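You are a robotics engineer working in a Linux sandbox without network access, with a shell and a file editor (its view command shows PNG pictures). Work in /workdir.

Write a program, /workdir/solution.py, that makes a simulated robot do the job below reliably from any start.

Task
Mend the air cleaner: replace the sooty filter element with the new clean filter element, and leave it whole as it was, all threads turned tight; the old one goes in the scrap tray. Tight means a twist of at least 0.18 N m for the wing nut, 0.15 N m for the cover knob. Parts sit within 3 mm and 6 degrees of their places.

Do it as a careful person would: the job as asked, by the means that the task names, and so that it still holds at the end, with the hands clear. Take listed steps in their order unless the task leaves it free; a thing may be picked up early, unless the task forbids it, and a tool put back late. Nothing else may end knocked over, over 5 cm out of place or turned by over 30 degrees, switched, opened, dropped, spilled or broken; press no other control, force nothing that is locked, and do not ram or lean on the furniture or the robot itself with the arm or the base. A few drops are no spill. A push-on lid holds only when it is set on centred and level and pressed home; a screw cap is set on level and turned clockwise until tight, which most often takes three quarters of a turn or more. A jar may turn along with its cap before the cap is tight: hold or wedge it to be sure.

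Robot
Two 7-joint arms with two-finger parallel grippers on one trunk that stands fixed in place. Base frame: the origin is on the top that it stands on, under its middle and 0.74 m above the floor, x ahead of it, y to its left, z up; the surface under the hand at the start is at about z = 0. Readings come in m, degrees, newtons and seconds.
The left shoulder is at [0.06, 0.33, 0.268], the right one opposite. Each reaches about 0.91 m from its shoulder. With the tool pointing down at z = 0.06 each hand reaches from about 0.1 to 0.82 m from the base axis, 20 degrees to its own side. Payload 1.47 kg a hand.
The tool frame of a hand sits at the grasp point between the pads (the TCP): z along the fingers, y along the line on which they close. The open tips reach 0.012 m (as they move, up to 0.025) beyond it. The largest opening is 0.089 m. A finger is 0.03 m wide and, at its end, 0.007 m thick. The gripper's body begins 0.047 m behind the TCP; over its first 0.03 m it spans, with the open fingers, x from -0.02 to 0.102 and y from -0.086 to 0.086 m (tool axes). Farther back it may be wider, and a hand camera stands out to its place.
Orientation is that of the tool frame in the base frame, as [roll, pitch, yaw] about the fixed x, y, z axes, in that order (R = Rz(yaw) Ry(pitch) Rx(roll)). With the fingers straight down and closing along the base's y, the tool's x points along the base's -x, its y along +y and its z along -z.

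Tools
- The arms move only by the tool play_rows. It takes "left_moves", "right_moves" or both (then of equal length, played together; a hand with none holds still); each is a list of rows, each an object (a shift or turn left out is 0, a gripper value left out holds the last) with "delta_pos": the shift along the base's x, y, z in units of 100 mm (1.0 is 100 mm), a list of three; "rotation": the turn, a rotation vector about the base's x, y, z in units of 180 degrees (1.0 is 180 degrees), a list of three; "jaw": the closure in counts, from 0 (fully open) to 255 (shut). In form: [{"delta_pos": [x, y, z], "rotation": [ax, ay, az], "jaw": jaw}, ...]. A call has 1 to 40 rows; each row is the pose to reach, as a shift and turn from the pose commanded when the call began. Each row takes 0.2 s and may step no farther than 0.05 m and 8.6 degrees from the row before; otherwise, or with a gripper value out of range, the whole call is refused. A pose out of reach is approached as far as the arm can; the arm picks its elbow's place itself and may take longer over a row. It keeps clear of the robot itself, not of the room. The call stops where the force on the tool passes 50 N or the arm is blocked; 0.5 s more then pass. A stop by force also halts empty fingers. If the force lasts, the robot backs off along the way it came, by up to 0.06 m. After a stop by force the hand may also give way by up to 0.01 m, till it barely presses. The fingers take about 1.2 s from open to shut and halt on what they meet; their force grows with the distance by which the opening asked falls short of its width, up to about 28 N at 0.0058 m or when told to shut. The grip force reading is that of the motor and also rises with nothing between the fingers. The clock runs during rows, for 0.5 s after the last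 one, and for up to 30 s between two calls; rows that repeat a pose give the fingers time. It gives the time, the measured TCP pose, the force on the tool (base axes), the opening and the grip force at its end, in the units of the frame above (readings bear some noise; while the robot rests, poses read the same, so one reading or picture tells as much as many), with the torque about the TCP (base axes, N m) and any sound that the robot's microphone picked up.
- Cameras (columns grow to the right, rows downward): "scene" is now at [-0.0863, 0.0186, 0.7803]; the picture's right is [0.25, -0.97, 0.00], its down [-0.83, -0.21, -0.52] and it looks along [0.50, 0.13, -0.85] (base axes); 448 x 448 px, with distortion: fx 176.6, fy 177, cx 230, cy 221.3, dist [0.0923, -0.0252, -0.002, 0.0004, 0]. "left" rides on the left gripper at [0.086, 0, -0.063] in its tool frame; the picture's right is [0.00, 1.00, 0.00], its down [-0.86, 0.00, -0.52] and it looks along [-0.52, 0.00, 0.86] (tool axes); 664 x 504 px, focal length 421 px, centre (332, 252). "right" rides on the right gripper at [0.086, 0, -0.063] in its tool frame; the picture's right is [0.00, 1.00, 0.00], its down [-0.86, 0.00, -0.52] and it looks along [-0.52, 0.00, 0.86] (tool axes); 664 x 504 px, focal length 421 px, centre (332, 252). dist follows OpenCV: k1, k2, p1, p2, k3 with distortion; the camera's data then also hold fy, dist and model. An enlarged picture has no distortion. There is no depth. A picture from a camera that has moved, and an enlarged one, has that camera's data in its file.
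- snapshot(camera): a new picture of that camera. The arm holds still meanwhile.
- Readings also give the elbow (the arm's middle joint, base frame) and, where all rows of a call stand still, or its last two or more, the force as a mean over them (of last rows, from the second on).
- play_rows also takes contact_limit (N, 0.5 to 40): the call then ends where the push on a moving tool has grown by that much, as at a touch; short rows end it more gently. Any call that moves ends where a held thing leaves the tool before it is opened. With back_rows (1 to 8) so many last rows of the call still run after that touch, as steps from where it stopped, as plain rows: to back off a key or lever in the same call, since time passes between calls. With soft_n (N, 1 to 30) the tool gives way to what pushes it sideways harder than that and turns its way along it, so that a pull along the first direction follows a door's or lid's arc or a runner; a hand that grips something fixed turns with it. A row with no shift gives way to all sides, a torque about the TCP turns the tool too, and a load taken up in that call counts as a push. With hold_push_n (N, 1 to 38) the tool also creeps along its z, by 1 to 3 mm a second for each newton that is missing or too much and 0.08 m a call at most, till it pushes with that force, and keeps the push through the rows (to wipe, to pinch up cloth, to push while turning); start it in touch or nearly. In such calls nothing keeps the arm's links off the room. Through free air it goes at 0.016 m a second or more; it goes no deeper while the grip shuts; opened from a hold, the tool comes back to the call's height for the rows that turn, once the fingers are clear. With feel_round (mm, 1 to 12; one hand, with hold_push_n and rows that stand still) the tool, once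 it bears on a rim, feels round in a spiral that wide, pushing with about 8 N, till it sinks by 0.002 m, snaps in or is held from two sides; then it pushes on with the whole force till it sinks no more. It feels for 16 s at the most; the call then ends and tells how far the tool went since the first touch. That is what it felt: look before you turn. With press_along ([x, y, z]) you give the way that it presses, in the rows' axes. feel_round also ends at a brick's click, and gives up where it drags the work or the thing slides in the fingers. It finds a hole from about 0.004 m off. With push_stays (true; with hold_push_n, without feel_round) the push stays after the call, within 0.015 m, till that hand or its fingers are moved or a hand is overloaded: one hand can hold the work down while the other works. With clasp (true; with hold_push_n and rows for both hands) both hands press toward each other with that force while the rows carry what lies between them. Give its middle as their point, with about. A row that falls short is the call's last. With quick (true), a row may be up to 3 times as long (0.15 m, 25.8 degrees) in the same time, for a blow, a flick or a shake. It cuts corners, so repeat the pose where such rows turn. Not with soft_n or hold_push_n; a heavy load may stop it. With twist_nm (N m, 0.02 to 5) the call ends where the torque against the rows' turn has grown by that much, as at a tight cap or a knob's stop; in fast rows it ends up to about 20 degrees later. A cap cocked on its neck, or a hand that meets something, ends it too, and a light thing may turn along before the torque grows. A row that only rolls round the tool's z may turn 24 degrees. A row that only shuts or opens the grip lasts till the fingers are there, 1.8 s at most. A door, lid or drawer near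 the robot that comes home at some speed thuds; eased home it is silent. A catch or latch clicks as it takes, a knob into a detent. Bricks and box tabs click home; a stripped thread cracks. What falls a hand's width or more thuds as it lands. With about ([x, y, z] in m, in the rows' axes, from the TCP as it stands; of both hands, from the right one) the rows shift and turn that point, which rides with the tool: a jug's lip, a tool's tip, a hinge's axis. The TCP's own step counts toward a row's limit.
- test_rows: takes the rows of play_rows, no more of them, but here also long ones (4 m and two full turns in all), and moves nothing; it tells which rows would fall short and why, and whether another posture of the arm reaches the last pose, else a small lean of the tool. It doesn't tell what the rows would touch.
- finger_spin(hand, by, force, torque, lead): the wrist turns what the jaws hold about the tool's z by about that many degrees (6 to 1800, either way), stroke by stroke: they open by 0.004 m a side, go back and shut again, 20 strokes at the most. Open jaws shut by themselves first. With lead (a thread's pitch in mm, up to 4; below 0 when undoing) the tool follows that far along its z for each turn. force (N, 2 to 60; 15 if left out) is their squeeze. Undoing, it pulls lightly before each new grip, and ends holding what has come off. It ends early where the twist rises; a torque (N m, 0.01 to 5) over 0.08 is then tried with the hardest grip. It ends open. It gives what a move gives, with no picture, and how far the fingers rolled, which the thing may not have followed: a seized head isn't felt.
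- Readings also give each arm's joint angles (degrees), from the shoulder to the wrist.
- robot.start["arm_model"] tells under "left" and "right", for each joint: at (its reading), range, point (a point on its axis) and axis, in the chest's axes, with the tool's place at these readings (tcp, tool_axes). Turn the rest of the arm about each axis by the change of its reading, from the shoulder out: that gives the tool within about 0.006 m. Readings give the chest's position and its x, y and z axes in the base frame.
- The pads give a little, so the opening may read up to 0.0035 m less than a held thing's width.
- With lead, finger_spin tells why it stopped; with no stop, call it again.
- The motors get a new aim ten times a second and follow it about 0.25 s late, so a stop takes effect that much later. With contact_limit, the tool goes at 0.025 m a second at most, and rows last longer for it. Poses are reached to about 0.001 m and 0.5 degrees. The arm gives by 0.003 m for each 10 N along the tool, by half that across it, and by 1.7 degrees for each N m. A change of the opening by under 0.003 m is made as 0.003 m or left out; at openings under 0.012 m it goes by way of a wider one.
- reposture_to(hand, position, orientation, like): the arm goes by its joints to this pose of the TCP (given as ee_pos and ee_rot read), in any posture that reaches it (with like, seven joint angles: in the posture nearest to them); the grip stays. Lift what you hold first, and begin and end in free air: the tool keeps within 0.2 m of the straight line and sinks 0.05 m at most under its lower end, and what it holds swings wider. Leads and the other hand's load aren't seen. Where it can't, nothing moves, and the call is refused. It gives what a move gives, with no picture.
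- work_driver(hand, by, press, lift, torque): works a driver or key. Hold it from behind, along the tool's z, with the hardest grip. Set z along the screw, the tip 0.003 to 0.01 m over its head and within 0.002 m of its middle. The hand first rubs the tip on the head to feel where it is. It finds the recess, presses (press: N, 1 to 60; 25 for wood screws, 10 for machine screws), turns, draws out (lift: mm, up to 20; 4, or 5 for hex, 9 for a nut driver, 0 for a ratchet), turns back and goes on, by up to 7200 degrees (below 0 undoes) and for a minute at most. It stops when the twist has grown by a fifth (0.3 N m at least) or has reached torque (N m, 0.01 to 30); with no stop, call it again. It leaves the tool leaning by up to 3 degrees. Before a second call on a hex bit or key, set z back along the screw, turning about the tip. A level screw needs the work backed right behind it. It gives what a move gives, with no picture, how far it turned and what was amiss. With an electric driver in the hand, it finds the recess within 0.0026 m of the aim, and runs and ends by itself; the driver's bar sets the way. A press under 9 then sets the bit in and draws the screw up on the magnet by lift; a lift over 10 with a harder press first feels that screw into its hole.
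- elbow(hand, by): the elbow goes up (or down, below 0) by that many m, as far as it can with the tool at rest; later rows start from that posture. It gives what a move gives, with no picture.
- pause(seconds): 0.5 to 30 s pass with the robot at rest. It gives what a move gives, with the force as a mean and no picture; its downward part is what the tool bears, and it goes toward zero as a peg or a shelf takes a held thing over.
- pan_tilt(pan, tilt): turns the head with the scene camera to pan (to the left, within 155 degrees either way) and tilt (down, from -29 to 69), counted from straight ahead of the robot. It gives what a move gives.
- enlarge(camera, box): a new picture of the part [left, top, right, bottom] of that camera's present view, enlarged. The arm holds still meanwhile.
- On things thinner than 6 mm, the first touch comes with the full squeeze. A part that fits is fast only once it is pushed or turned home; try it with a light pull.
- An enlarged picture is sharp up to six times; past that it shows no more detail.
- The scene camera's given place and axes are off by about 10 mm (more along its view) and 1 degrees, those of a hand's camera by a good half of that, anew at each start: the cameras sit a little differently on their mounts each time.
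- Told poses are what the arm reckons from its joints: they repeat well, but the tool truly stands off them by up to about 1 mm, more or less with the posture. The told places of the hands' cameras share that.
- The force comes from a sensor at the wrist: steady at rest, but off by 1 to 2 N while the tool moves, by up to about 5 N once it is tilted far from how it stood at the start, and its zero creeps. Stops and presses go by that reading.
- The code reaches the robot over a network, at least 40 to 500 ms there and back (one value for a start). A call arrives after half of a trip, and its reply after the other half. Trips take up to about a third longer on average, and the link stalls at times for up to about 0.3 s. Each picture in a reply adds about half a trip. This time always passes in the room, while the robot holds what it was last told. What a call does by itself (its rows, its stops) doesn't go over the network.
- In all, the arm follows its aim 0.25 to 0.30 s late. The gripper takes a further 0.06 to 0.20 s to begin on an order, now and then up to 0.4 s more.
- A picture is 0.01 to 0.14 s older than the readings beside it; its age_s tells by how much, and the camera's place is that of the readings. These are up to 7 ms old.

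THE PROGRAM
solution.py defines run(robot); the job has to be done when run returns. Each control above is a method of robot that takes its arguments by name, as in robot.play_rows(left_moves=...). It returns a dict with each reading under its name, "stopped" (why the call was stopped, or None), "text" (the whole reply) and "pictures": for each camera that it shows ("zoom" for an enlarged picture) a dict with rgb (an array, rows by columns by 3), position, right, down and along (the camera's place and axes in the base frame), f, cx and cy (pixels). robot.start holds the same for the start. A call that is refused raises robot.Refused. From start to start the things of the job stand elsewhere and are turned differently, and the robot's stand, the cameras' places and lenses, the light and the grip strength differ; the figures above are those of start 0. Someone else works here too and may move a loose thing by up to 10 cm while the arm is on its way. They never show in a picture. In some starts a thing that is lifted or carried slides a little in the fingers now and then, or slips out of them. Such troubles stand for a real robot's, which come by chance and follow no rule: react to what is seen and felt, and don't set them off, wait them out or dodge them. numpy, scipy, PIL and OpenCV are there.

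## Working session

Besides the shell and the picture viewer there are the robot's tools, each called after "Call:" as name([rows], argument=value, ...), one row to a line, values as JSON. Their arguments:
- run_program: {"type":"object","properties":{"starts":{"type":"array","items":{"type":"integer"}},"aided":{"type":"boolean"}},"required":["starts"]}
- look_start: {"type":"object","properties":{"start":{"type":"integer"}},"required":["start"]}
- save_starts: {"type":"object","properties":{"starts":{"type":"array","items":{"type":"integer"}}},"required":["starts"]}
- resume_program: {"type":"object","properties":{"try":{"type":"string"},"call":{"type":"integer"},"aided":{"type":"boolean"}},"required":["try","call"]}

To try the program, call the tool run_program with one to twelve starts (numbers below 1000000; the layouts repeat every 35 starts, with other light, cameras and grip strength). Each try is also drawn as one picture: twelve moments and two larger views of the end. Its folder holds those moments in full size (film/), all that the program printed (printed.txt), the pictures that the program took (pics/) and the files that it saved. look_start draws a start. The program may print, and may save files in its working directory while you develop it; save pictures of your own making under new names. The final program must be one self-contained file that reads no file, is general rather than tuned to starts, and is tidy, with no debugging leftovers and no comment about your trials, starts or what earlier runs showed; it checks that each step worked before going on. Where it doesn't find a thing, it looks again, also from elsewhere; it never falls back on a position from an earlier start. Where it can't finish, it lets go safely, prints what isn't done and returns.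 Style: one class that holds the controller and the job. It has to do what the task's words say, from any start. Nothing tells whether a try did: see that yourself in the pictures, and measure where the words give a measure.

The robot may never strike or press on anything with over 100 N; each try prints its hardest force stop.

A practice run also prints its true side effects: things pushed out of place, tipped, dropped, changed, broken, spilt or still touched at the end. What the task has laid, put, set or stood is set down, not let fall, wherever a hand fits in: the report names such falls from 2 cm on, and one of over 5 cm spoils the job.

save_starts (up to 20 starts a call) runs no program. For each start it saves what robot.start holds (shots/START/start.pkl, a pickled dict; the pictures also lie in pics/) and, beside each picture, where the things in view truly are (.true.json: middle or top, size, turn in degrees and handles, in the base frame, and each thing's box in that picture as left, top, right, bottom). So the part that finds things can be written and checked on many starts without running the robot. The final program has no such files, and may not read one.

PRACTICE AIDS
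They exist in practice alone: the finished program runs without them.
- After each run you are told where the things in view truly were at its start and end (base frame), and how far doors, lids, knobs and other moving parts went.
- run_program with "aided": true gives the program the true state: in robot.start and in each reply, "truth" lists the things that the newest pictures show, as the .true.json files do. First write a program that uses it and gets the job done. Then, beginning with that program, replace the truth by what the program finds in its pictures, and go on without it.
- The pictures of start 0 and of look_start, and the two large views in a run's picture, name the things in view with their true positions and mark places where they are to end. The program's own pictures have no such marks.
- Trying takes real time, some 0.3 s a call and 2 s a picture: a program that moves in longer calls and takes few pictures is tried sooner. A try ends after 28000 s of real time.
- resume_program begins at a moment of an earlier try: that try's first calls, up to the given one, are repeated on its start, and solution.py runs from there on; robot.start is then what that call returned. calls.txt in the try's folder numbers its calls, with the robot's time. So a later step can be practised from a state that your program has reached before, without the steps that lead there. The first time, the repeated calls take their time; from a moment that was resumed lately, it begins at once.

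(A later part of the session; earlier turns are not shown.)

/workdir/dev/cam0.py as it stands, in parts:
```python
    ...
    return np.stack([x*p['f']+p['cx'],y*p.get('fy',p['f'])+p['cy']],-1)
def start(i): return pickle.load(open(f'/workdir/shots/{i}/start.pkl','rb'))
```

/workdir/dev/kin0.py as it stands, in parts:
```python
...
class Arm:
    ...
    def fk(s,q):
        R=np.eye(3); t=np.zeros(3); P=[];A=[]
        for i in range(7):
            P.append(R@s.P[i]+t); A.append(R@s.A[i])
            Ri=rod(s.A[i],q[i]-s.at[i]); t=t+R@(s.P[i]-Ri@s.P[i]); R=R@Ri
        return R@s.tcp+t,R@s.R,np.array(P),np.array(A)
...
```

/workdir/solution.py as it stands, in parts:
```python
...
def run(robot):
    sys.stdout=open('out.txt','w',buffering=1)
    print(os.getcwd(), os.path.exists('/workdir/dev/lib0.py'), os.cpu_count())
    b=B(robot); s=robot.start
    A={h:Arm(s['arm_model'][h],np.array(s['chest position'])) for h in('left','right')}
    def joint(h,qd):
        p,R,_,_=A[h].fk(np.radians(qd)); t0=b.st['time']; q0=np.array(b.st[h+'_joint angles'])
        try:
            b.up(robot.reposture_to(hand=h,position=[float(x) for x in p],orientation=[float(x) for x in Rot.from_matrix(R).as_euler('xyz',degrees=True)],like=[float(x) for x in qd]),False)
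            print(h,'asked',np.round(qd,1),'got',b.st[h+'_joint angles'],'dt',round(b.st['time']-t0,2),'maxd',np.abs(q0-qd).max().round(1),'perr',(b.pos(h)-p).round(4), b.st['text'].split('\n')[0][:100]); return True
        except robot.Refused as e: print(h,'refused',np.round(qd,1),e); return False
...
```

View /workdir/pics/s.png

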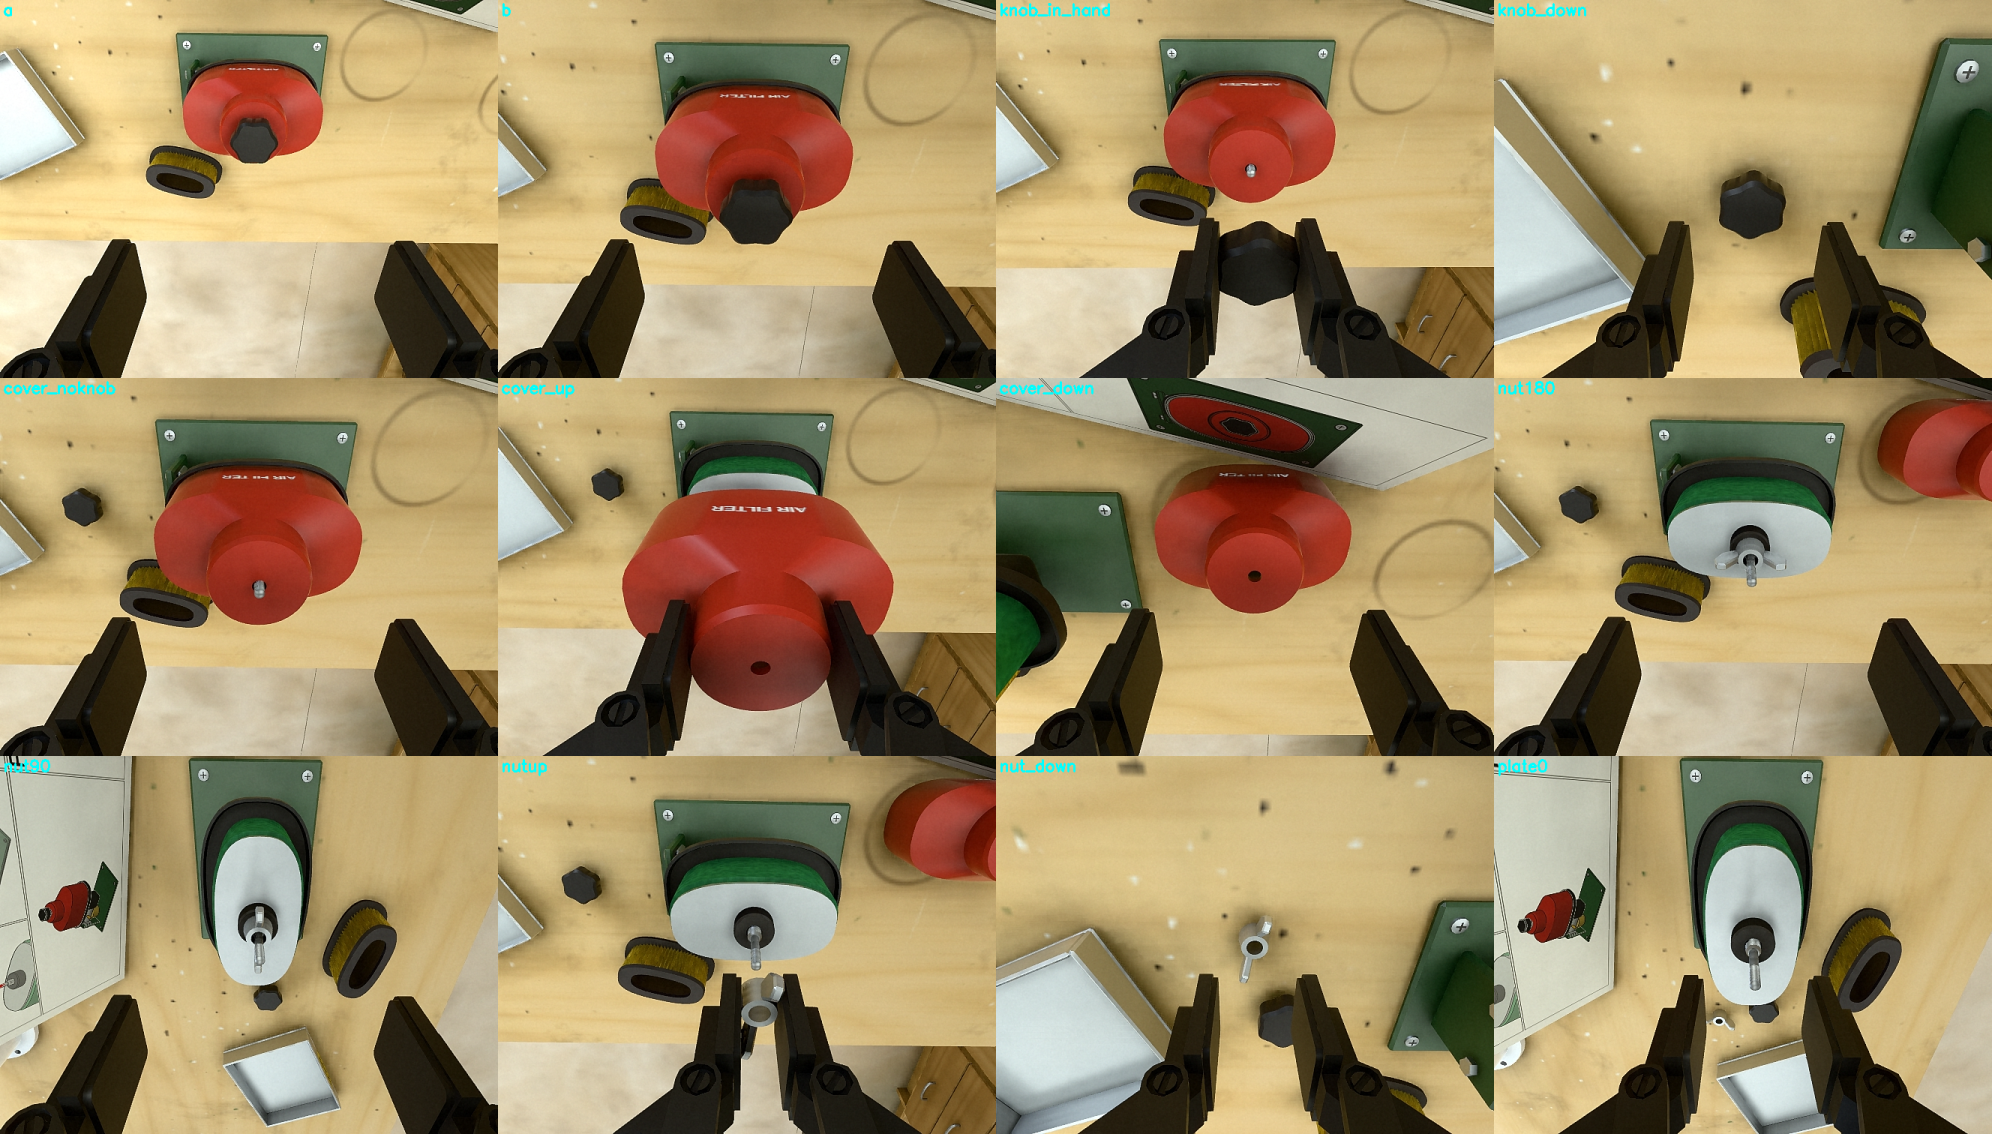

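View /workdir/pics/s2.png

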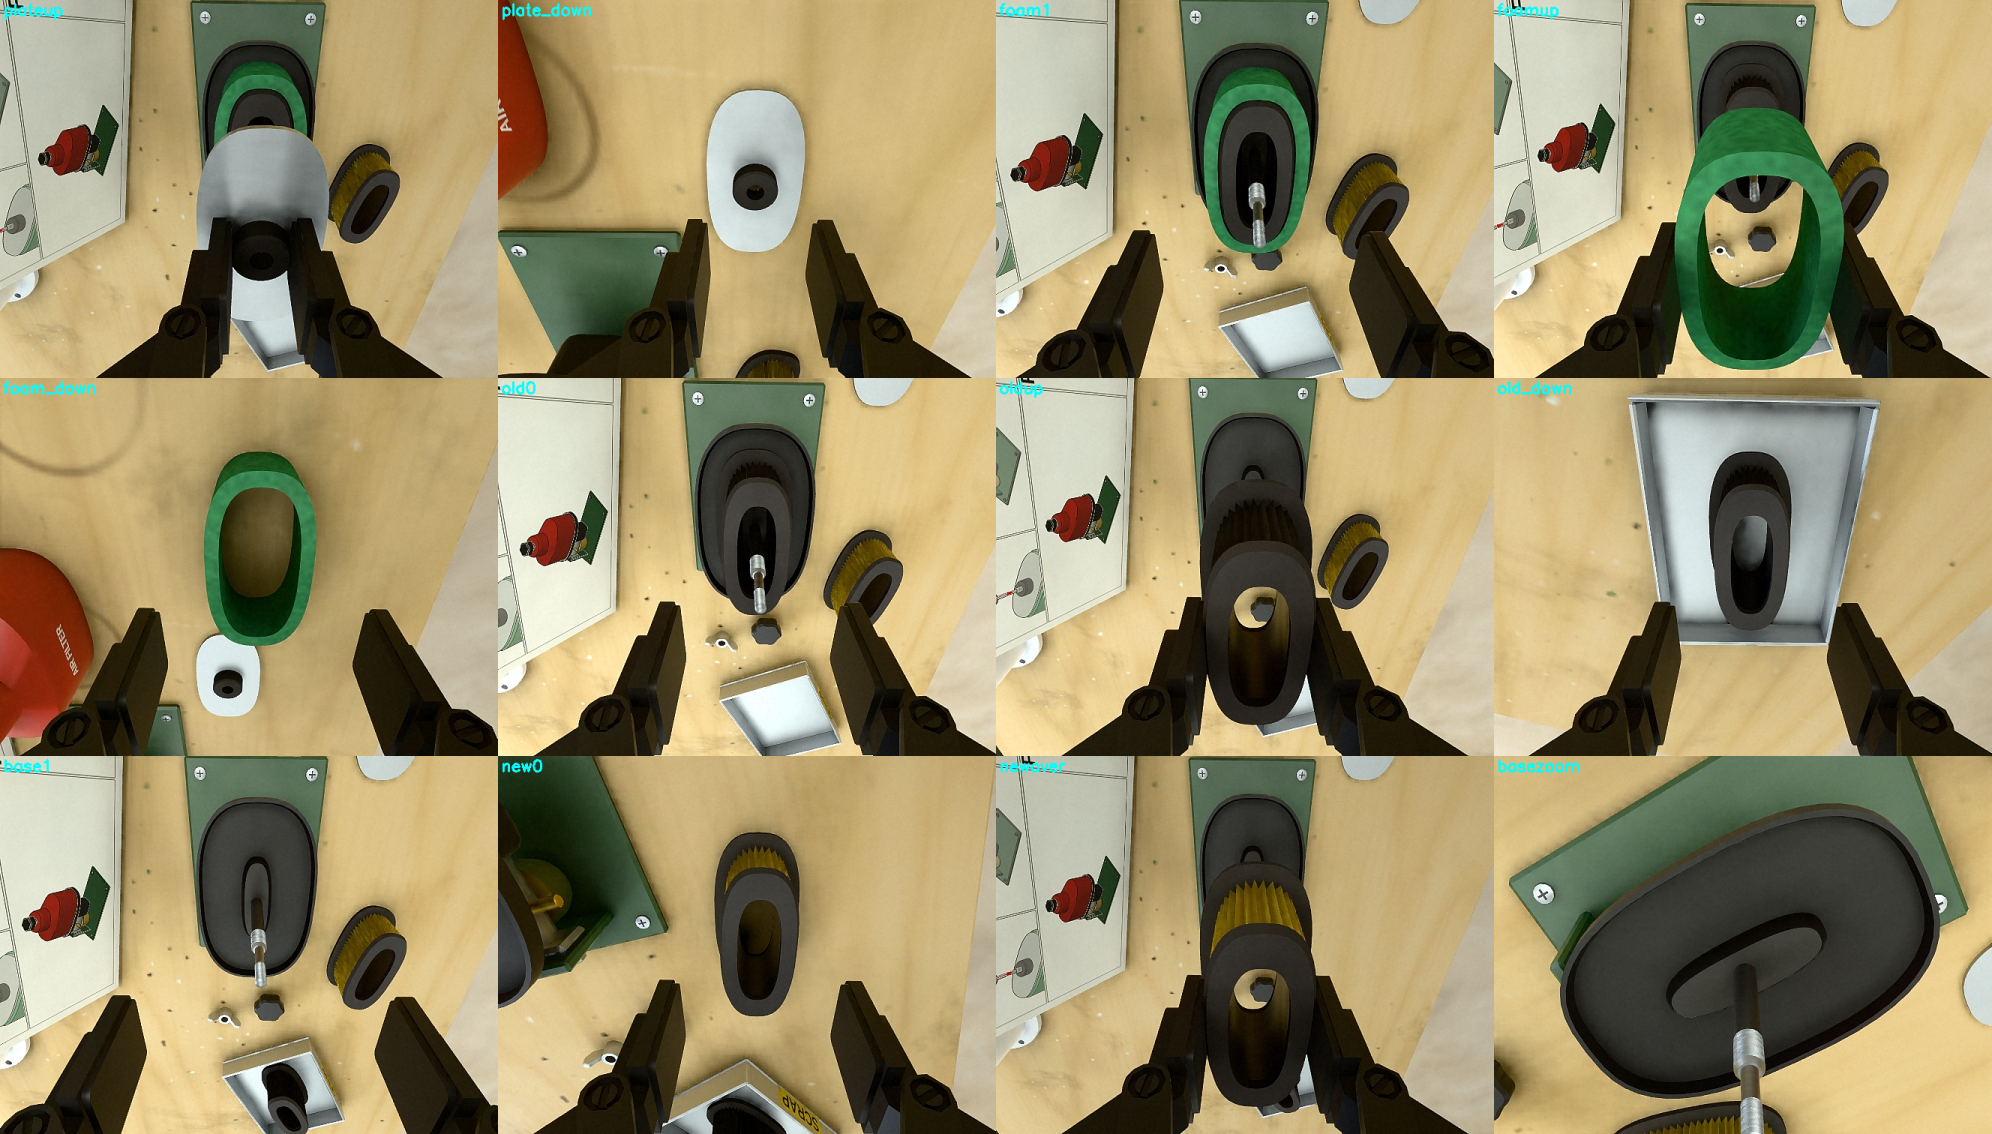

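```bash
mkdir -p /workdir/src; cd /workdir/src; cat > 00_head.py <<'E'
"""Mend the air cleaner: take it apart, swap the filter element and build it up again.

Lengths are in metres and angles in degrees, joint angles in radians. A "station" is a pose of a
hand that points down: x, y, z, yaw and an optional pitch about the line on which the jaws close.
"""
import itertools

import cv2
import numpy as np
from scipy.spatial.transform import Rotation

SIDE = {"left": 1, "right": -1}
OPEN = 0.0888
SAFE_Z = 0.37
AMPLE = 0.025
SCANT = 0.002

# The right arm with its forearm folded down, as rows of balls: link, first and last centre as
# seen from the shoulder, radius, count. The left arm is its mirror image.
ARM_BALLS = (
    (0, (0, 0, -0.225), (0, 0, -0.115), 0.052, 4),
    (0, (-0.065, 0, -0.235), (-0.065, 0, -0.235), 0.04, 1),
    (1, (0, 0, -0.06), (0, 0.01, 0), 0.053, 2),
    (2, (0, 0.08, -0.005), (0, 0.08, 0.095), 0.056, 3),
    (2, (0, 0.035, 0.12), (0, 0, 0.16), 0.052, 2),
    (3, (0, 0, 0.22), (0.0525, 0, 0.293), 0.054, 3),
    (4, (0.0525, -0.07, 0.293), (0.125, -0.065, 0.205), 0.05, 3),
    (4, (0.13, -0.02, 0.19), (0.13, 0, 0.14), 0.048, 2),
    (5, (0.13, 0, 0.09), (0.13, -0.06, 0.015), 0.04, 3),
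    (5, (0.13, -0.055, -0.0495), (0.13, -0.055, -0.0495), 0.044, 1),
    (6, (0.13, 0.005, -0.0495), (0.206, 0, -0.04), 0.046, 3),
    (6, (0.206, 0, -0.085), (0.206, 0, -0.125), 0.043, 2),
)
# The gripper's body and camera in the tool frame: centre and radius.
HAND_BALLS = (
    (0, 0.025, -0.075, 0.032), (0, -0.025, -0.075, 0.032), (0, 0.02, -0.12, 0.039),
    (0, -0.02, -0.12, 0.039), (0.094, 0, -0.08, 0.021), (0.06, 0, -0.11, 0.015),
    (-0.038, 0, -0.1, 0.025),
)
# The camera mast as rounded boxes: centre, half sizes, rounding, lean about y.
MAST = (
    ((0, 0, 0.03), (0, 0, 0.03), 0.055, 0), ((-0.03, 0, 0.095), (0.09, 0.028, 0.01), 0.005, 0),
    ((-0.088, 0, 0.395), (0, 0, 0.31), 0.024, -14.7), ((-0.15, 0, 0.81), (0, 0, 0.02), 0.1, 0),
)
USUAL_POSTURE = np.radians([0, -10, 0, 115, 0, 70, 0])
POSTURE_SPREAD = np.radians([35, 25, 35, 25, 35, 25, 120])
E
cat > 20_motion.py <<'E'
    # ------------------------------------------------------------------ geometry

    @staticmethod
    def wrap(angle, period=360.0):
        return (angle + period / 2) % period - period / 2

    @staticmethod
    def frame(x=0.0, y=0.0, z=0.0, yaw=0.0, pitch=0.0, roll=0.0):
        pose = np.eye(4)
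        pose[:3, :3] = Rotation.from_euler("xyz", [roll, pitch, yaw], degrees=True).as_matrix()
        pose[:3, 3] = x, y, z
        return pose

    @staticmethod
    def apply(pose, points):
        return np.asarray(points) @ pose[:3, :3].T + pose[:3, 3]

    @staticmethod
    def yaw_of(pose):
        return float(np.degrees(np.arctan2(pose[1, 0], pose[0, 0])))

    def tool_frame(self, station):
        return self.frame(*station, roll=180.0)

    @staticmethod
    def tip_reach(width):
        """How far the finger tips reach beyond the grasp point at this opening."""
        return float(np.interp(width, [0.015, 0.03, 0.045, 0.06, 0.075, OPEN],
                               [0.0255, 0.0251, 0.0239, 0.0213, 0.0173, 0.0124]))

    # ------------------------------------------------------------------ model of the arms

    def build_arm(self, hand):
        model, start = self.robot.start["arm_model"][hand], self.robot.start
        chest = np.eye(4)
        chest[:3, :3], chest[:3, 3] = np.transpose(start["chest axes"]), start["chest position"]
        axes = np.array(model["axis"]) @ chest[:3, :3].T
        axes /= np.linalg.norm(axes, axis=1)[:, None]
        cross = np.cross(np.eye(3), axes[:, None])
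        arm = self.arms[hand] = {
            "at": np.radians(model["at"]), "range": np.radians(model["range"]), "axes": axes,
            "points": self.apply(chest, model["point"]), "cross": cross, "cross2": cross @ cross,
            "tcp": self.apply(chest, model["tcp"]),
            "tool": chest[:3, :3] @ np.transpose(model["tool_axes"])}
        arm["range"][1, 0] = max(arm["range"][1, 0], np.radians(-85))
        turns, shifts = self.links(hand, np.radians([[0, 0, 0, 180, 0, 0, 0]]))
        balls = [(link, turns[0, link].T @ (arm["points"][1] + centre * [1, -SIDE[hand], 1]
                                            - shifts[0, link]), radius)
                 for link, first, last, radius, count in ARM_BALLS
                 for centre in np.linspace(first, last, count)]
        arm["link"], arm["centres"], arm["radii"] = (np.array(column) for column in zip(*balls))

    def links(self, hand, postures):
        """Turn and shift of every link, for a batch of postures."""
        arm = self.arms[hand]
        angles = (postures - arm["at"])[:, :, None, None]
        own = np.eye(3) + np.sin(angles) * arm["cross"] + (1 - np.cos(angles)) * arm["cross2"]
        steps = arm["points"][:, :, None] - own @ arm["points"][:, :, None]
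        turns, shifts = np.empty((len(postures), 8, 3, 3)), np.zeros((len(postures), 8, 3))
        turns[:, 0] = np.eye(3)
        for joint in range(7):
            shifts[:, joint + 1] = shifts[:, joint] + (turns[:, joint] @ steps[:, joint])[..., 0]
            turns[:, joint + 1] = turns[:, joint] @ own[:, joint]
        return turns, shifts

    def step_towards(self, hand, postures, stations):
        """The smallest joint motion towards each station, which is the one that the arm takes."""
        arm = self.arms[hand]
        turns, shifts = self.links(hand, postures)
        tcp = turns[:, 7] @ arm["tcp"] + shifts[:, 7]
        axes = (turns[:, :7] @ arm["axes"][:, :, None])[..., 0]
        points = (turns[:, :7] @ arm["points"][:, :, None])[..., 0] + shifts[:, :7]
        jacobian = np.concatenate([np.cross(axes, tcp[:, None] - points), axes], axis=2)
        cos, sin = np.cos(np.radians(stations[:, 3])), np.sin(np.radians(stations[:, 3]))
        wanted = np.zeros((len(postures), 3, 3))
        wanted[:, 0, 0], wanted[:, 0, 1], wanted[:, 2, 2] = cos, sin, -1
        wanted[:, 1, 0], wanted[:, 1, 1] = sin, -cos
        twist = Rotation.from_matrix(wanted @ (turns[:, 7] @ arm["tool"]).transpose(0, 2, 1))
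        error = np.concatenate([stations[:, :3] - tcp, twist.as_rotvec()], axis=1)
        gram = jacobian.transpose(0, 2, 1) @ jacobian + 1e-5 * np.eye(6)
        step = (jacobian @ np.linalg.solve(gram, error[:, :, None]))[..., 0]
        step /= np.maximum(1, np.abs(step).max(axis=1) / 0.7)[:, None]
        return postures + step, np.linalg.norm(error[:, :3], axis=1)

    def postures_at(self, hand, stations, count):
        """Random postures with the elbow up at each station, and the station that each is for."""
        index = np.repeat(np.arange(len(stations)), count)
        goals = np.asarray(stations, float)[index]
        postures = USUAL_POSTURE + POSTURE_SPREAD * self.random.normal(size=(len(goals), 7))
        away = goals[:, :2] - self.arms[hand]["points"][1, :2]
        postures[:, 0] += np.arctan2(away[:, 1], away[:, 0]) * self.arms[hand]["axes"][0, 2]
        for _ in range(14):
            postures, error = self.step_towards(hand, postures, goals)
        postures = self.wrap(postures - USUAL_POSTURE, 2 * np.pi) + USUAL_POSTURE
        low, high = self.arms[hand]["range"].T
        good = (error < 5e-4) & np.all((postures > low) & (postures < high), axis=1)
        good &= (np.abs(postures[:, 2]) < 1.9) & (postures[:, 3] > 0.4)
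        return postures[good], index[good]

    def hand_balls(self, width, load=None):
        """The hand at this opening, with what it holds, as balls in the tool frame."""
        reach, balls = self.tip_reach(width), list(HAND_BALLS)
        for side in (1, -1):
            balls += [(0, side * (0.044 + width / 3), -0.062, 0.017),
                      (0, side * (width / 2 + 0.009), reach - 0.04, 0.019),
                      (0.008, side * (width / 2 + 0.004), reach - 0.011, 0.011),
                      (-0.008, side * (width / 2 + 0.004), reach - 0.011, 0.011)]
        if load:
            name, pose = load
            length, breadth, height = PARTS[name]["size"]
            radius = min(breadth, height + 0.01) / 2
            spread = [np.linspace(radius - half, half - radius, 3 if half > 1.5 * radius else 1)
                      for half in (length / 2, breadth / 2)]
            balls += [(*self.apply(pose, (x, y, min(radius, height / 2))), 1.15 * radius)
                      for x, y in itertools.product(*spread)]
        return np.array(balls)

    def balls(self, hand, postures, tool_balls):
        arm = self.arms[hand]
        turns, shifts = self.links(hand, postures)
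        link = np.concatenate([arm["link"], np.full(len(tool_balls), 7)])
        local = np.concatenate([arm["centres"], tool_balls[:, :3] @ arm["tool"].T + arm["tcp"]])
        centres = np.concatenate([local[link == k] @ turns[:, k].transpose(0, 2, 1)
                                  + shifts[:, k, None] for k in range(8)], axis=1)
        return centres, np.concatenate([arm["radii"], tool_balls[:, 3]]), link

    def balls_now(self, hand, posture=None):
        posture = self.posture(hand) if posture is None else posture
        centres, radii, link = self.balls(hand, posture[None], self.hand_balls(self.width(hand)))
        return centres[0], radii, link

    # ------------------------------------------------------------------ clearance

    def room(self, ignore=()):
        """The mast and all known things as rounded boxes: pose, half sizes, rounding."""
        boxes = [(self.frame(*centre, pitch=lean), half, rounding)
                 for centre, half, rounding, lean in MAST]
        for name, pose in self.things.items():
            if name not in ignore:
                boxes += [(pose @ self.frame(*centre, roll=lean), half, rounding)
                          for centre, half, rounding, lean in self.boxes_of(name)]
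        return boxes

    @staticmethod
    def boxes_of(name):
        if "boxes" in PARTS[name]:
            return PARTS[name]["boxes"]
        length, breadth, height = PARTS[name]["size"]
        return [((0, 0, height / 2), (length / 2, breadth / 2, height / 2), 0.0, 0)]

    @staticmethod
    def box_distance(points, box):
        pose, half, rounding = box
        local = (points - pose[:3, 3].astype(points.dtype)) @ pose[:3, :3].astype(points.dtype)
        outside = np.maximum(np.abs(local) - np.asarray(half, points.dtype), 0)
        return np.sqrt(np.einsum("...i,...i->...", outside, outside)) - rounding

    @staticmethod
    def ball_gaps(centres, radii, others, other_radii):
        squares = (np.einsum("...i,...i->...", centres, centres)[..., None]
                   + np.einsum("...i,...i->...", others, others)[..., None, :]
                   - 2 * centres @ np.swapaxes(others, -1, -2))
        gaps = np.sqrt(np.maximum(squares, 0)) - (radii[:, None] + other_radii).astype(np.float32)
        return gaps.reshape(len(centres), -1).min(axis=1)

    def clearance(self, hand, postures, tool_balls, ignore=(), other_posture=None):
        """The least gap to the room and the robot in each posture; joint limits count as gaps."""
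        centres, radii, link = self.balls(hand, postures, tool_balls)
        centres = centres.astype(np.float32)
        low, high = self.arms[hand]["range"].T
        gaps = np.minimum(postures - low, high - postures) * [0.1, 0.1, 0.1, 0.2, 0.1, 0.1, 0.1]
        gap = gaps.min(axis=1) - 0.002
        moving, far, near = link >= 2, link >= 5, link <= 3
        flat = np.ascontiguousarray(centres[:, moving])
        for box in self.room(ignore):
            gap = np.minimum(gap, (self.box_distance(flat, box) - radii[moving]).min(axis=1))
        limbs = moving & (link < 7)
        gap = np.minimum(gap, (centres[:, limbs, 2] - radii[limbs]).min(axis=1) - 0.1)
        gap = np.minimum(gap, self.ball_gaps(centres[:, far], radii[far],
                                             centres[:, near], radii[near]))
        others, other_radii, _ = self.balls_now(self.other(hand), other_posture)
        return np.minimum(gap, self.ball_gaps(flat, radii[moving], others.astype(np.float32),
                                              other_radii))

    def rehearse(self, hand, postures, paths, tool_balls, ignore=(), other_posture=None):
        """Follow a batch of paths in thought: the last postures, least gaps and costs."""
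        track, jerk = [postures], [np.zeros(len(postures))]
        for begin, end in zip(paths.transpose(1, 0, 2), paths.transpose(1, 0, 2)[1:]):
            count = int(np.ceil(np.abs((end - begin) / [0.035, 0.035, 0.04, 20]).max() - 1e-6))
            for share in np.arange(1, count + 1) / max(count, 1):
                for _ in range(2):
                    postures, error = self.step_towards(hand, postures,
                                                        begin + share * (end - begin))
                swing = np.abs(postures - track[-1])[:, :6].max(axis=1)
                jerk.append(np.maximum(swing / 0.55, error / 0.015))
                track.append(postures)
        gaps = self.clearance(hand, np.concatenate(track), tool_balls, ignore, other_posture)
        gaps = np.minimum(gaps.reshape(len(track), -1), 0.05 * (1 - np.array(jerk)))
        crowding = np.maximum(0, 1 - gaps / AMPLE) ** 2
        return postures, gaps.min(axis=0), 10 * (crowding.mean(axis=0) + crowding.max(axis=0))

    # ------------------------------------------------------------------ commands

    def call(self, control, **arguments):
        reply = getattr(self.robot, control)(**arguments)
        if "time" in reply:
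            self.state.update(reply)
        return reply

    @staticmethod
    def other(hand):
        return "left" if hand == "right" else "right"

    def posture(self, hand):
        return np.radians(self.state[hand + "_joint angles"])

    def width(self, hand):
        return self.state[hand + "_width"]

    def force(self, hand):
        return np.array(self.state[hand + "_wrist_force"])

    def tool(self, hand):
        roll, pitch, yaw = self.state[hand + "_ee_rot"]
        return self.frame(*self.state[hand + "_ee_pos"], yaw, pitch, roll)

    def station(self, hand):
        """The station that the hand was last sent to."""
        aim = self.aim[hand]
        return np.array([*aim[:3, 3], self.yaw_of(aim), -np.degrees(np.arcsin(aim[2, 0]))])

    @staticmethod
    def jaw(width):
        return int(np.clip(round(255 * (1 - width / OPEN)), 0, 255))

    def play(self, hand, steps, **options):
        """Play one row for each (station, opening); tell whether all of them were reached."""
        for first in range(0, len(steps), 40):
            origin, rows, last = self.aim[hand], [], np.zeros(3)
            for station, width in steps[first:first + 40]:
                pose = self.tool_frame(station)
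                turn = Rotation.from_matrix(pose[:3, :3] @ origin[:3, :3].T).as_rotvec() / np.pi
                if np.linalg.norm(turn - last) > 1:
                    turn *= 1 - 2 / np.linalg.norm(turn)
                last = turn
                rows.append({"delta_pos": (10 * (pose[:3, 3] - origin[:3, 3])).tolist(),
                             "rotation": turn.tolist()})
                if width is not None:
                    rows[-1]["jaw"] = self.jaw(width)
            reply = self.call("play_rows", **{hand + "_moves": rows}, **options)
            if reply["stopped"] or "out of reach" in reply["text"]:
                self.aim[hand] = self.tool(hand)
                return False
            self.aim[hand] = pose
        return True

    @staticmethod
    def line(begin, end, width=None, step=0.04, turn=8.0):
        begin, end = (np.append(station, 0.0)[:5] for station in (begin, end))
        span = end - begin
        count = int(np.ceil(max(np.linalg.norm(span[:3]) / step, np.hypot(*span[3:]) / turn, 1)))
        return [(begin + span * k / count, width) for k in range(1, count + 1)]

    def move(self, hand, station, width=None, step=0.04, **options):
        """Go straight to a station, turning the short way round."""
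        here, goal = self.station(hand), np.array(station, float)
        goal[3] = here[3] + self.wrap(goal[3] - here[3])
        return self.play(hand, self.line(here, goal, width, step), **options)

    def move_to_height(self, hand, z, **options):
        goal = self.station(hand)
        goal[2] = z
        return self.move(hand, goal, **options)

    def set_jaws(self, hand, width):
        self.play(hand, [(self.station(hand), width)])
        return self.width(hand)

    def reposture(self, hand, station, posture):
        try:
            reply = self.call("reposture_to", hand=hand, position=np.asarray(station)[:3].tolist(),
                              orientation=[180.0, 0.0, float(self.wrap(station[3]))],
                              like=np.degrees(posture).tolist())
        except self.robot.Refused:
            return False
        self.aim[hand] = self.tool(hand) if reply["stopped"] else self.tool_frame(station)
        return not reply["stopped"]

    # ------------------------------------------------------------------ planning

    def best_postures(self, hand, options, tool_balls, ignore=(), height=None, other_posture=None):
        """Postures from which the options can be done, best first: option, posture, gap, cost."""
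        tops = options[:, 0].copy()
        if height:
            tops[:, 2] = np.maximum(tops[:, 2], height)
        postures, index = self.postures_at(hand, tops, max(12, 120 // len(options)))
        if not len(index):
            return []
        paths = np.concatenate([tops[:, None], options], axis=1)[index]
        _, gaps, costs = self.rehearse(hand, postures, paths, tool_balls, ignore, other_posture)
        costs += 0.5 * np.abs(postures[:, [2, 4, 6]]) @ [1, 1, 0.5]
        return [(index[k], postures[k], gaps[k], costs[k]) for k in np.argsort(costs)
                if gaps[k] > SCANT]

    def best_route(self, hand, options, prices, tool_balls, ignore, lifts, bends):
        """The best way by rows to the start of one of the options: cost, gap, option, path."""
        here, paths, index = self.station(hand)[:4], [], []
        for k, option in enumerate(options):
            short = self.wrap(option[0, 3] - here[3])
            across = np.array([here[1] - option[0, 1], option[0, 0] - here[0], 0, 0])
            across /= max(np.linalg.norm(across), 0.1)
            for turn, lift, bend in itertools.product(
                    (short, short - np.copysign(360, short)), lifts, bends):
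                if abs(turn) < 300:
                    goal = option + [0, 0, 0, here[3] + turn - option[0, 3]]
                    high = np.array([here, (here + goal[0]) / 2 + bend * across, goal[0]])
                    high[:, 2] = max(here[2], goal[0, 2]) + lift
                    paths.append(np.concatenate([[here], high, goal[:1]]))
                    index.append((k, goal))
        paths, goals = np.array(paths), np.array([goal for _, goal in index])
        postures = np.tile(self.posture(hand), (len(paths), 1))
        postures, gaps, costs = self.rehearse(hand, postures, paths, tool_balls)
        _, end_gaps, end_costs = self.rehearse(hand, postures, goals, tool_balls, ignore)
        legs = np.diff(paths, axis=1)
        costs += np.maximum(np.linalg.norm(legs[..., :3], axis=2) / 0.2,
                            np.abs(legs[..., 3]) / 40).sum(axis=1) / 2
        costs += end_costs + np.array([prices[k] for k, _ in index])
        costs += np.abs(postures[:, [2, 4]]).sum(axis=1)
        gaps = np.minimum(gaps, end_gaps)
        best = np.argmin(costs + 1e3 * (gaps < SCANT))
        return costs[best], gaps[best], index[best][0], paths[best]

    def follow(self, hand, path):
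        """Rise, cross and sink along a route."""
        if path[1, 2] > path[0, 2] + 1e-3 and not self.move(hand, path[1]):
            return False
        offset = [0, 0, 0, self.station(hand)[3] - path[1, 3]]
        crossing = self.line(self.station(hand), path[2] + offset) + self.line(path[2] + offset,
                                                                                path[3] + offset)
        if not self.play(hand, crossing):
            return False
        return path[3, 2] < path[4, 2] + 1e-3 or self.move(hand, path[4])

    def change_posture(self, hand, choices, options, tool_balls, height):
        """Go by the joints, above everything on the table, to one of the chosen postures."""
        here = self.station(hand)[:4]
        top = np.array([here[0], here[1], max(here[2], height), here[3]])
        risen, gaps, _ = self.rehearse(hand, self.posture(hand)[None], np.array([[here, top]]),
                                       tool_balls)
        if gaps[0] > -0.005 and top[2] > here[2] + 1e-3:
            self.move(hand, top)
        start = self.posture(hand)
        choices = sorted(choices[:20], key=lambda c: c[3] + 0.5 * np.abs(c[1] - start).sum())
        for k, posture, _, _ in choices[:6]:
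            goal = options[k, 0].copy()
            goal[2] = max(goal[2], height)
            sweep = np.linspace(start, posture, 25)
            if self.station(hand)[2] < height - 0.01 and self.clearance(
                    hand, sweep[2:], tool_balls).min() < SCANT:
                continue
            if self.reposture(hand, goal, posture):
                return True
        return False

    def approach(self, hand, options, width=None, ignore=(), prices=None):
        """Take the hand to the first station of one of the options, each a short path that it has
        to be able to follow from there. Returns the option's number, or None."""
        options = np.array(options, float)
        prices = np.zeros(len(options)) if prices is None else prices
        load = self.loads[hand]
        tool_balls = self.hand_balls(self.width(hand) if width is None else width, load)
        height = SAFE_Z + (max(0.0, load[1][2, 3] - 0.025) if load else 0.0)
        for attempt in range(4):
            route = self.best_route(hand, options, prices, tool_balls, ignore, (0, 0.06), (0,))
            if route[1] < 0.6 * AMPLE:
                route = self.best_route(hand, options, prices, tool_balls, ignore,
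                                        (0, 0.06, 0.15), (0, 0.1, -0.1, 0.2, -0.2))
            cost, gap, k, path = route
            if gap < (0.6 * AMPLE if attempt == 0 else SCANT):
                choices = self.best_postures(hand, options, tool_balls, ignore, height)
                choices = [(*choice[:3], choice[3] + prices[choice[0]]) for choice in choices]
                choices.sort(key=lambda choice: choice[3])
                if choices and (gap < SCANT or choices[0][3] + 7 < cost):
                    if self.change_posture(hand, choices, options, tool_balls, height):
                        continue
                if gap < SCANT:
                    if not choices:
                        return None
                    continue
            if self.follow(hand, path):
                return k
            if self.loads[hand] and self.lost(hand):
                return None
        return None
E
```

```text
(no output)
```

```bash
cd /workdir; df -h . | tail -1; du -sh runs; cat > src/05_parts.py <<'E'

PARTS = {
    "cleaner": {"size": (0.12, 0.072, 0.185), "boxes": (
        ((0, 0, 0.003), (0.075, 0.055, 0.003), 0.0, 0), ((0, 0, 0.07), (0.04, 0.015, 0.048), 0.027, 0),
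        ((0, 0, 0.15), (0, 0, 0.012), 0.027, 0))},
    "leaflet": {"size": (0.42, 0.193, 0.265), "boxes": (
        ((0, -0.02, 0.132), (0.21, 0.002, 0.152), 0.012, -30), ((0, 0, 0.0), (0.21, 0.097, 0.003), 0.005, 0))},
    "tray": {"size": (0.16, 0.12, 0.026)},
    "new element": {"size": (0.1, 0.052, 0.048)},
    "old element": {"size": (0.1, 0.052, 0.048)},
    "sleeve": {"size": (0.104, 0.056, 0.041)},
    "plate": {"size": (0.1, 0.052, 0.013)},
    "nut": {"size": (0.04, 0.017, 0.02)},
    "cover": {"size": (0.12, 0.072, 0.089)},
    "knob": {"size": (0.034, 0.031, 0.018)},
}
# Stations of the left hand from which the table is surveyed; the right hand's mirror them.
REST = (0.24, 0.62, 0.46, 25)
OUTLOOKS = ((0.52, 0.14, 0.48, 10), (0.17, 0.0, 0.48, 90))
E
cat > src/10_init.py <<'E'


class AirCleanerJob:
    """Controller for both arms, and the job that it does with them."""

    def __init__(self, robot):
        self.robot = robot
        self.state = dict(robot.start)
        self.random = np.random.default_rng(0)
        self.arms = {}
        self.things = {}
        self.loads = dict.fromkeys(SIDE)
        self.aim = {hand: self.tool(hand) for hand in SIDE}
        for hand in SIDE:
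            self.build_arm(hand)

E
cat > dev/d_survey.py <<'E'

import sys,pickle,time
class Dev(AirCleanerJob):
    log=[]
    def snap(self,hand,tag):
        rep=self.robot.snapshot(camera=hand); p=dict(rep['pictures'][hand]); p['rgb']=cv2.imencode('.png',p['rgb'])[1].tobytes()
        self.log.append(dict(tag=tag,hand=hand,pic=p,state={k:v for k,v in self.state.items() if k not in('pictures','arm_model')},truth=rep.get('truth')))
        pickle.dump(self.log,open('log.pkl','wb'))
    def call(self,control,**a):
        rep=super().call(control,**a)
        print('  ',control,round(self.state['time'],1),rep['stopped'],[l for l in rep['text'].split('\n') if 'reach' in l]); return rep
    def goto(self,hand,st):
        st=np.array(st)*[1,SIDE[hand],1,SIDE[hand]]; t=time.time()
        k=self.approach(hand,[[st]]); print(hand,st,k,self.state[hand+'_joint angles'],round(time.time()-t,1)); return k is not None
def run(robot):
    sys.stdout=open('out.txt','w',buffering=1)
    j=Dev(robot)
    order=sorted(SIDE,key=lambda h:-SIDE[h]*j.station(h)[1])
    for h in order:
        if j.goto(h,REST): j.snap(h,'rest')
    for h in order:
        for k,o in enumerate(OUTLOOKS):
            if j.goto(h,o): j.snap(h,'out%d'%k)
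        j.goto(h,REST)
E
cat > dev/build.sh <<'E'
#!/bin/bash
cat /workdir/src/[0-8]*.py "$@" > /workdir/solution.py
E
chmod +x dev/build.sh; dev/build.sh dev/d_survey.py
cat > dev/mock.py <<'E'
import sys,numpy as np,pickle
sys.path.insert(0,'/workdir/dev')
from kin0 import *
class Mock:
    class Refused(Exception): pass
    def __init__(s,i):
        s.start=pickle.load(open(f'/workdir/shots/{i}/start.pkl','rb')); st=s.start
        s.A={h:Arm(st['arm_model'][h],np.array(st['chest position'])) for h in('left','right')}
        s.q={h:np.radians(st[h+'_joint angles']) for h in s.A}; s.w={h:0.0888 for h in s.A}; s.t=0; s.rng=np.random.default_rng(i); s.nrep=0
    def reply(s):
        r={'time':s.t,'stopped':None,'text':''}
        for h in s.A:
            p,R,_,_=s.A[h].fk(s.q[h]); r[h+'_ee_pos']=list(p); r[h+'_ee_rot']=list(Rot.from_matrix(R).as_euler('xyz',degrees=True))
            r[h+'_joint angles']=np.degrees(s.q[h]).round(1).tolist(); r[h+'_width']=s.w[h]; r[h+'_wrist_force']=[0,0,0]
        return r
    def play_rows(s,left_moves=None,right_moves=None,**k):
        h='left' if left_moves else 'right'; p0,R0,_,_=s.A[h].fk(s.q[h]); lp=np.zeros(3); lr=np.zeros(3)
        for r in left_moves or right_moves:
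            d=np.array(r['delta_pos'])/10; rv=np.array(r['rotation'])*np.pi
            assert np.linalg.norm(d-lp)<0.0501 and np.degrees((Rot.from_rotvec(rv)*Rot.from_rotvec(lr).inv()).magnitude())<24.1,(d-lp,rv,lr); lp=d; lr=rv
            s.q[h]=s.A[h].follow(s.q[h],p0+d,Rot.from_rotvec(rv).as_matrix()@R0,n=2); s.t+=0.2
            if 'jaw' in r: s.w[h]=0.0888*(1-r['jaw']/255)
        s.t+=0.8; return s.reply()
    def reposture_to(s,hand,position,orientation,like):
        s.t+=2.5; s.nrep+=1
        s.q[hand]=s.A[hand].follow(np.radians(like)+s.rng.normal(0,0.06,7),np.array(position),Rot.from_euler('xyz',orientation,degrees=True).as_matrix(),n=4); return s.reply()
    def snapshot(s,camera): return {'pictures':{camera:{'rgb':np.zeros((2,2,3),'u1')}}}
E
cd /tmp; cat > t.py <<'E'
import sys,time; sys.path[:0]=['/workdir','/workdir/dev']
import solution,mock
so=sys.stdout
for i in (0,4,7,15):
    m=mock.Mock(i); t=time.time(); solution.run(m); sys.stdout=so
    print(i,m.t,m.nrep,round(time.time()-t,1)); print(''.join(l for l in open('out.txt') if l[0]!=' '))
E
python3 t.py
```

```text
/dev/vda        252G  1.8G   80G   3% /
206M	runs
0 37.999999999999986 0 0.4
left [ 0.24  0.62  0.46 25.  ] 0 [-39.5, -21.4, -13.0, 98.7, -4.9, 102.1, -27.8] 0.1
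right [  0.24  -0.62   0.46 -25.  ] 0 [-13.2, -25.4, -30.2, 98.1, -12.9, 104.0, -19.0] 0.1
left [ 0.52  0.14  0.48 10.  ] 0 [-6.6, 18.6, 43.3, 54.6, -13.6, 111.1, 40.2] 0.0
left [ 0.17  0.    0.48 90.  ] 0 [-13.4, -38.2, 46.4, 90.1, 29.7, 115.2, 129.7] 0.0
left [ 0.24  0.62  0.46 25.  ] 0 [31.5, -46.1, -44.6, 95.6, -34.4, 116.3, 5.2] 0.1
right [  0.52  -0.14   0.48 -10.  ] 0 [10.8, 15.5, 16.5, 54.8, -4.6, 110.3, 35.1] 0.0
right [  0.17  -0.     0.48 -90.  ] 0 [15.1, -25.1, 37.4, 91.8, 15.8, 107.9, 144.7] 0.0
right [  0.24  -0.62   0.46 -25.  ] 0 [52.3, -60.7, -40.0, 92.6, -47.3, 130.3, 20.1] 0.1

4 37.999999999999986 0 0.3
right [  0.24  -0.62   0.46 -25.  ] 0 [-17.0, -24.6, -28.0, 98.4, -11.6, 103.4, -20.5] 0.0
left [ 0.24  0.62  0.46 25.  ] 0 [-11.8, -26.0, -30.9, 98.4, -13.4, 103.9, -18.4] 0.1
right [  0.52  -0.14   0.48 -10.  ] 0 [8.1, 15.3, 20.1, 55.6, -5.5, 109.9, 35.6] 0.0
right [  0.17  -0.     0.48 -90.  ] 0 [10.6, -26.8, 39.5, 91.9, 17.6, 108.5, 142.7] 0.0
right [  0.24  -0.62   0.46 -25.  ] 0 [49.4, -58.9, -41.1, 93.2, -45.6, 128.0, 18.1] 0.0
left [ 0.52  0.14  0.48 10.  ] 0 [11.6, 15.1, 15.3, 55.5, -4.2, 109.8, 34.9] 0.0
left [ 0.17  0.    0.48 90.  ] 0 [16.4, -24.6, 36.8, 91.9, 15.2, 107.7, 145.3] 0.0
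left [ 0.24  0.62  0.46 25.  ] 0 [53.1, -61.6, -39.5, 92.8, -47.8, 130.9, 20.8] 0.0

7 40.80000000000002 0 0.4
right [  0.24  -0.62   0.46 -25.  ] 0 [11.2, -34.2, -41.6, 97.4, -23.1, 108.0, -7.6] 0.1
left [ 0.24  0.62  0.46 25.  ] 0 [-19.4, -24.0, -26.4, 98.2, -10.8, 103.3, -21.3] 0.1
right [  0.52  -0.14   0.48 -10.  ] 0 [27.6, 14.8, -7.2, 55.6, 2.0, 109.6, 31.3] 0.0
right [  0.17  -0.     0.48 -90.  ] 0 [41.3, -19.5, 21.6, 92.5, 7.2, 105.6, 153.7] 0.0
right [  0.24  -0.62   0.46 -25.  ] 0 [68.8, -71.2, -31.4, 90.1, -56.6, 143.8, 31.9] 0.1
left [ 0.52  0.14  0.48 10.  ] 0 [6.7, 16.0, 22.4, 54.6, -6.5, 110.5, 36.2] 0.0
left [ 0.17  0.    0.48 90.  ] 0 [8.3, -27.4, 40.5, 91.6, 18.5, 109.0, 141.8] 0.0
left [ 0.24  0.62  0.46 25.  ] 0 [47.8, -57.5, -41.8, 93.2, -44.5, 126.8, 16.8] 0.0

15 37.999999999999986 0 0.3
right [  0.24  -0.62   0.46 -25.  ] 0 [-40.7, -21.3, -12.4, 98.7, -4.5, 102.2, -28.2] 0.0
left [ 0.24  0.62  0.46 25.  ] 0 [-11.1, -26.0, -31.4, 98.3, -13.6, 104.0, -18.2] 0.1
right [  0.52  -0.14   0.48 -10.  ] 0 [-7.5, 18.6, 44.4, 54.9, -13.7, 111.0, 40.4] 0.0
right [  0.17  -0.     0.48 -90.  ] 0 [-14.5, -39.1, 46.4, 90.1, 30.4, 115.6, 128.9] 0.0
right [  0.24  -0.62   0.46 -25.  ] 0 [30.6, -45.6, -44.7, 95.7, -33.8, 115.8, 4.6] 0.0
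left [ 0.52  0.14  0.48 10.  ] 0 [12.2, 15.3, 14.4, 55.2, -4.0, 110.0, 34.7] 0.0
left [ 0.17  0.    0.48 90.  ] 0 [17.4, -24.4, 36.2, 92.1, 14.9, 107.4, 145.6] 0.0
left [ 0.24  0.62  0.46 25.  ] 0 [53.7, -61.8, -39.4, 92.6, -48.1, 131.2, 21.2] 0.0
```

```bash
cd /workdir; cat >> src/20_motion.py <<'E'

    def swing_to(self, hand, station):
        """Take an empty hand to a high station, in a roomy posture."""
        options = np.array([[station]], float)
        tool_balls = self.hand_balls(self.width(hand))
        choices = self.best_postures(hand, options, tool_balls)
        return (self.change_posture(hand, choices, options, tool_balls, SAFE_Z)
                or self.approach(hand, options) is not None)
E
sed -i 's/k=self.approach(hand,\[\[st\]\])/k=self.swing_to(hand,st)/; s/return k is not None/return k/' dev/d_survey.py; dev/build.sh dev/d_survey.py; cd /tmp; python3 t.py | head -22
```

```text
0 21.0 8 0.2
left [ 0.24  0.62  0.46 25.  ] True [-64.2, -20.7, 4.3, 98.8, 1.5, 101.9, -34.9] 0.0
right [  0.24  -0.62   0.46 -25.  ] True [-54.5, -20.6, -2.6, 98.8, -0.9, 101.8, -32.1] 0.0
left [ 0.52  0.14  0.48 10.  ] True [22.0, 14.8, 0.7, 55.5, -0.2, 109.8, 32.5] 0.0
left [ 0.17  0.    0.48 90.  ] True [64.4, -17.8, 5.2, 92.6, 1.7, 105.1, 159.8] 0.0
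left [ 0.24  0.62  0.46 25.  ] True [-57.2, -20.6, -0.7, 98.8, -0.3, 101.8, -32.9] 0.0
right [  0.52  -0.14   0.48 -10.  ] True [23.2, 14.8, -1.1, 55.4, 0.3, 109.8, 32.3] 0.0
right [  0.17  -0.     0.48 -90.  ] True [66.1, -17.7, 4.0, 92.6, 1.3, 105.0, 160.2] 0.0
right [  0.24  -0.62   0.46 -25.  ] True [-53.9, -20.7, -3.1, 98.8, -1.1, 101.8, -32.0] 0.0

4 20.0 8 0.2
right [  0.24  -0.62   0.46 -25.  ] True [-61.0, -20.6, 2.0, 98.8, 0.7, 101.8, -34.0] 0.0
left [ 0.24  0.62  0.46 25.  ] True [-58.8, -20.6, 0.4, 98.8, 0.2, 101.8, -33.3] 0.0
right [  0.52  -0.14   0.48 -10.  ] True [23.8, 14.7, -1.9, 55.5, 0.5, 109.7, 32.1] 0.0
right [  0.17  -0.     0.48 -90.  ] True [61.8, -17.9, 7.1, 92.7, 2.3, 105.1, 159.2] 0.0
right [  0.24  -0.62   0.46 -25.  ] True [-54.7, -20.7, -2.5, 98.8, -0.9, 101.8, -32.2] 0.0
left [ 0.52  0.14  0.48 10.  ] True [24.7, 14.8, -3.1, 55.4, 0.8, 109.8, 32.0] 0.0
left [ 0.17  0.    0.48 90.  ] True [64.4, -17.7, 5.2, 92.6, 1.6, 105.0, 159.8] 0.0
left [ 0.24  0.62  0.46 25.  ] True [-59.3, -20.6, 0.8, 98.8, 0.3, 101.8, -33.5] 0.0

7 20.0 8 0.3
right [  0.24  -0.62   0.46 -25.  ] True [-47.9, -20.8, -7.3, 98.8, -2.6, 101.9, -30.2] 0.1
```

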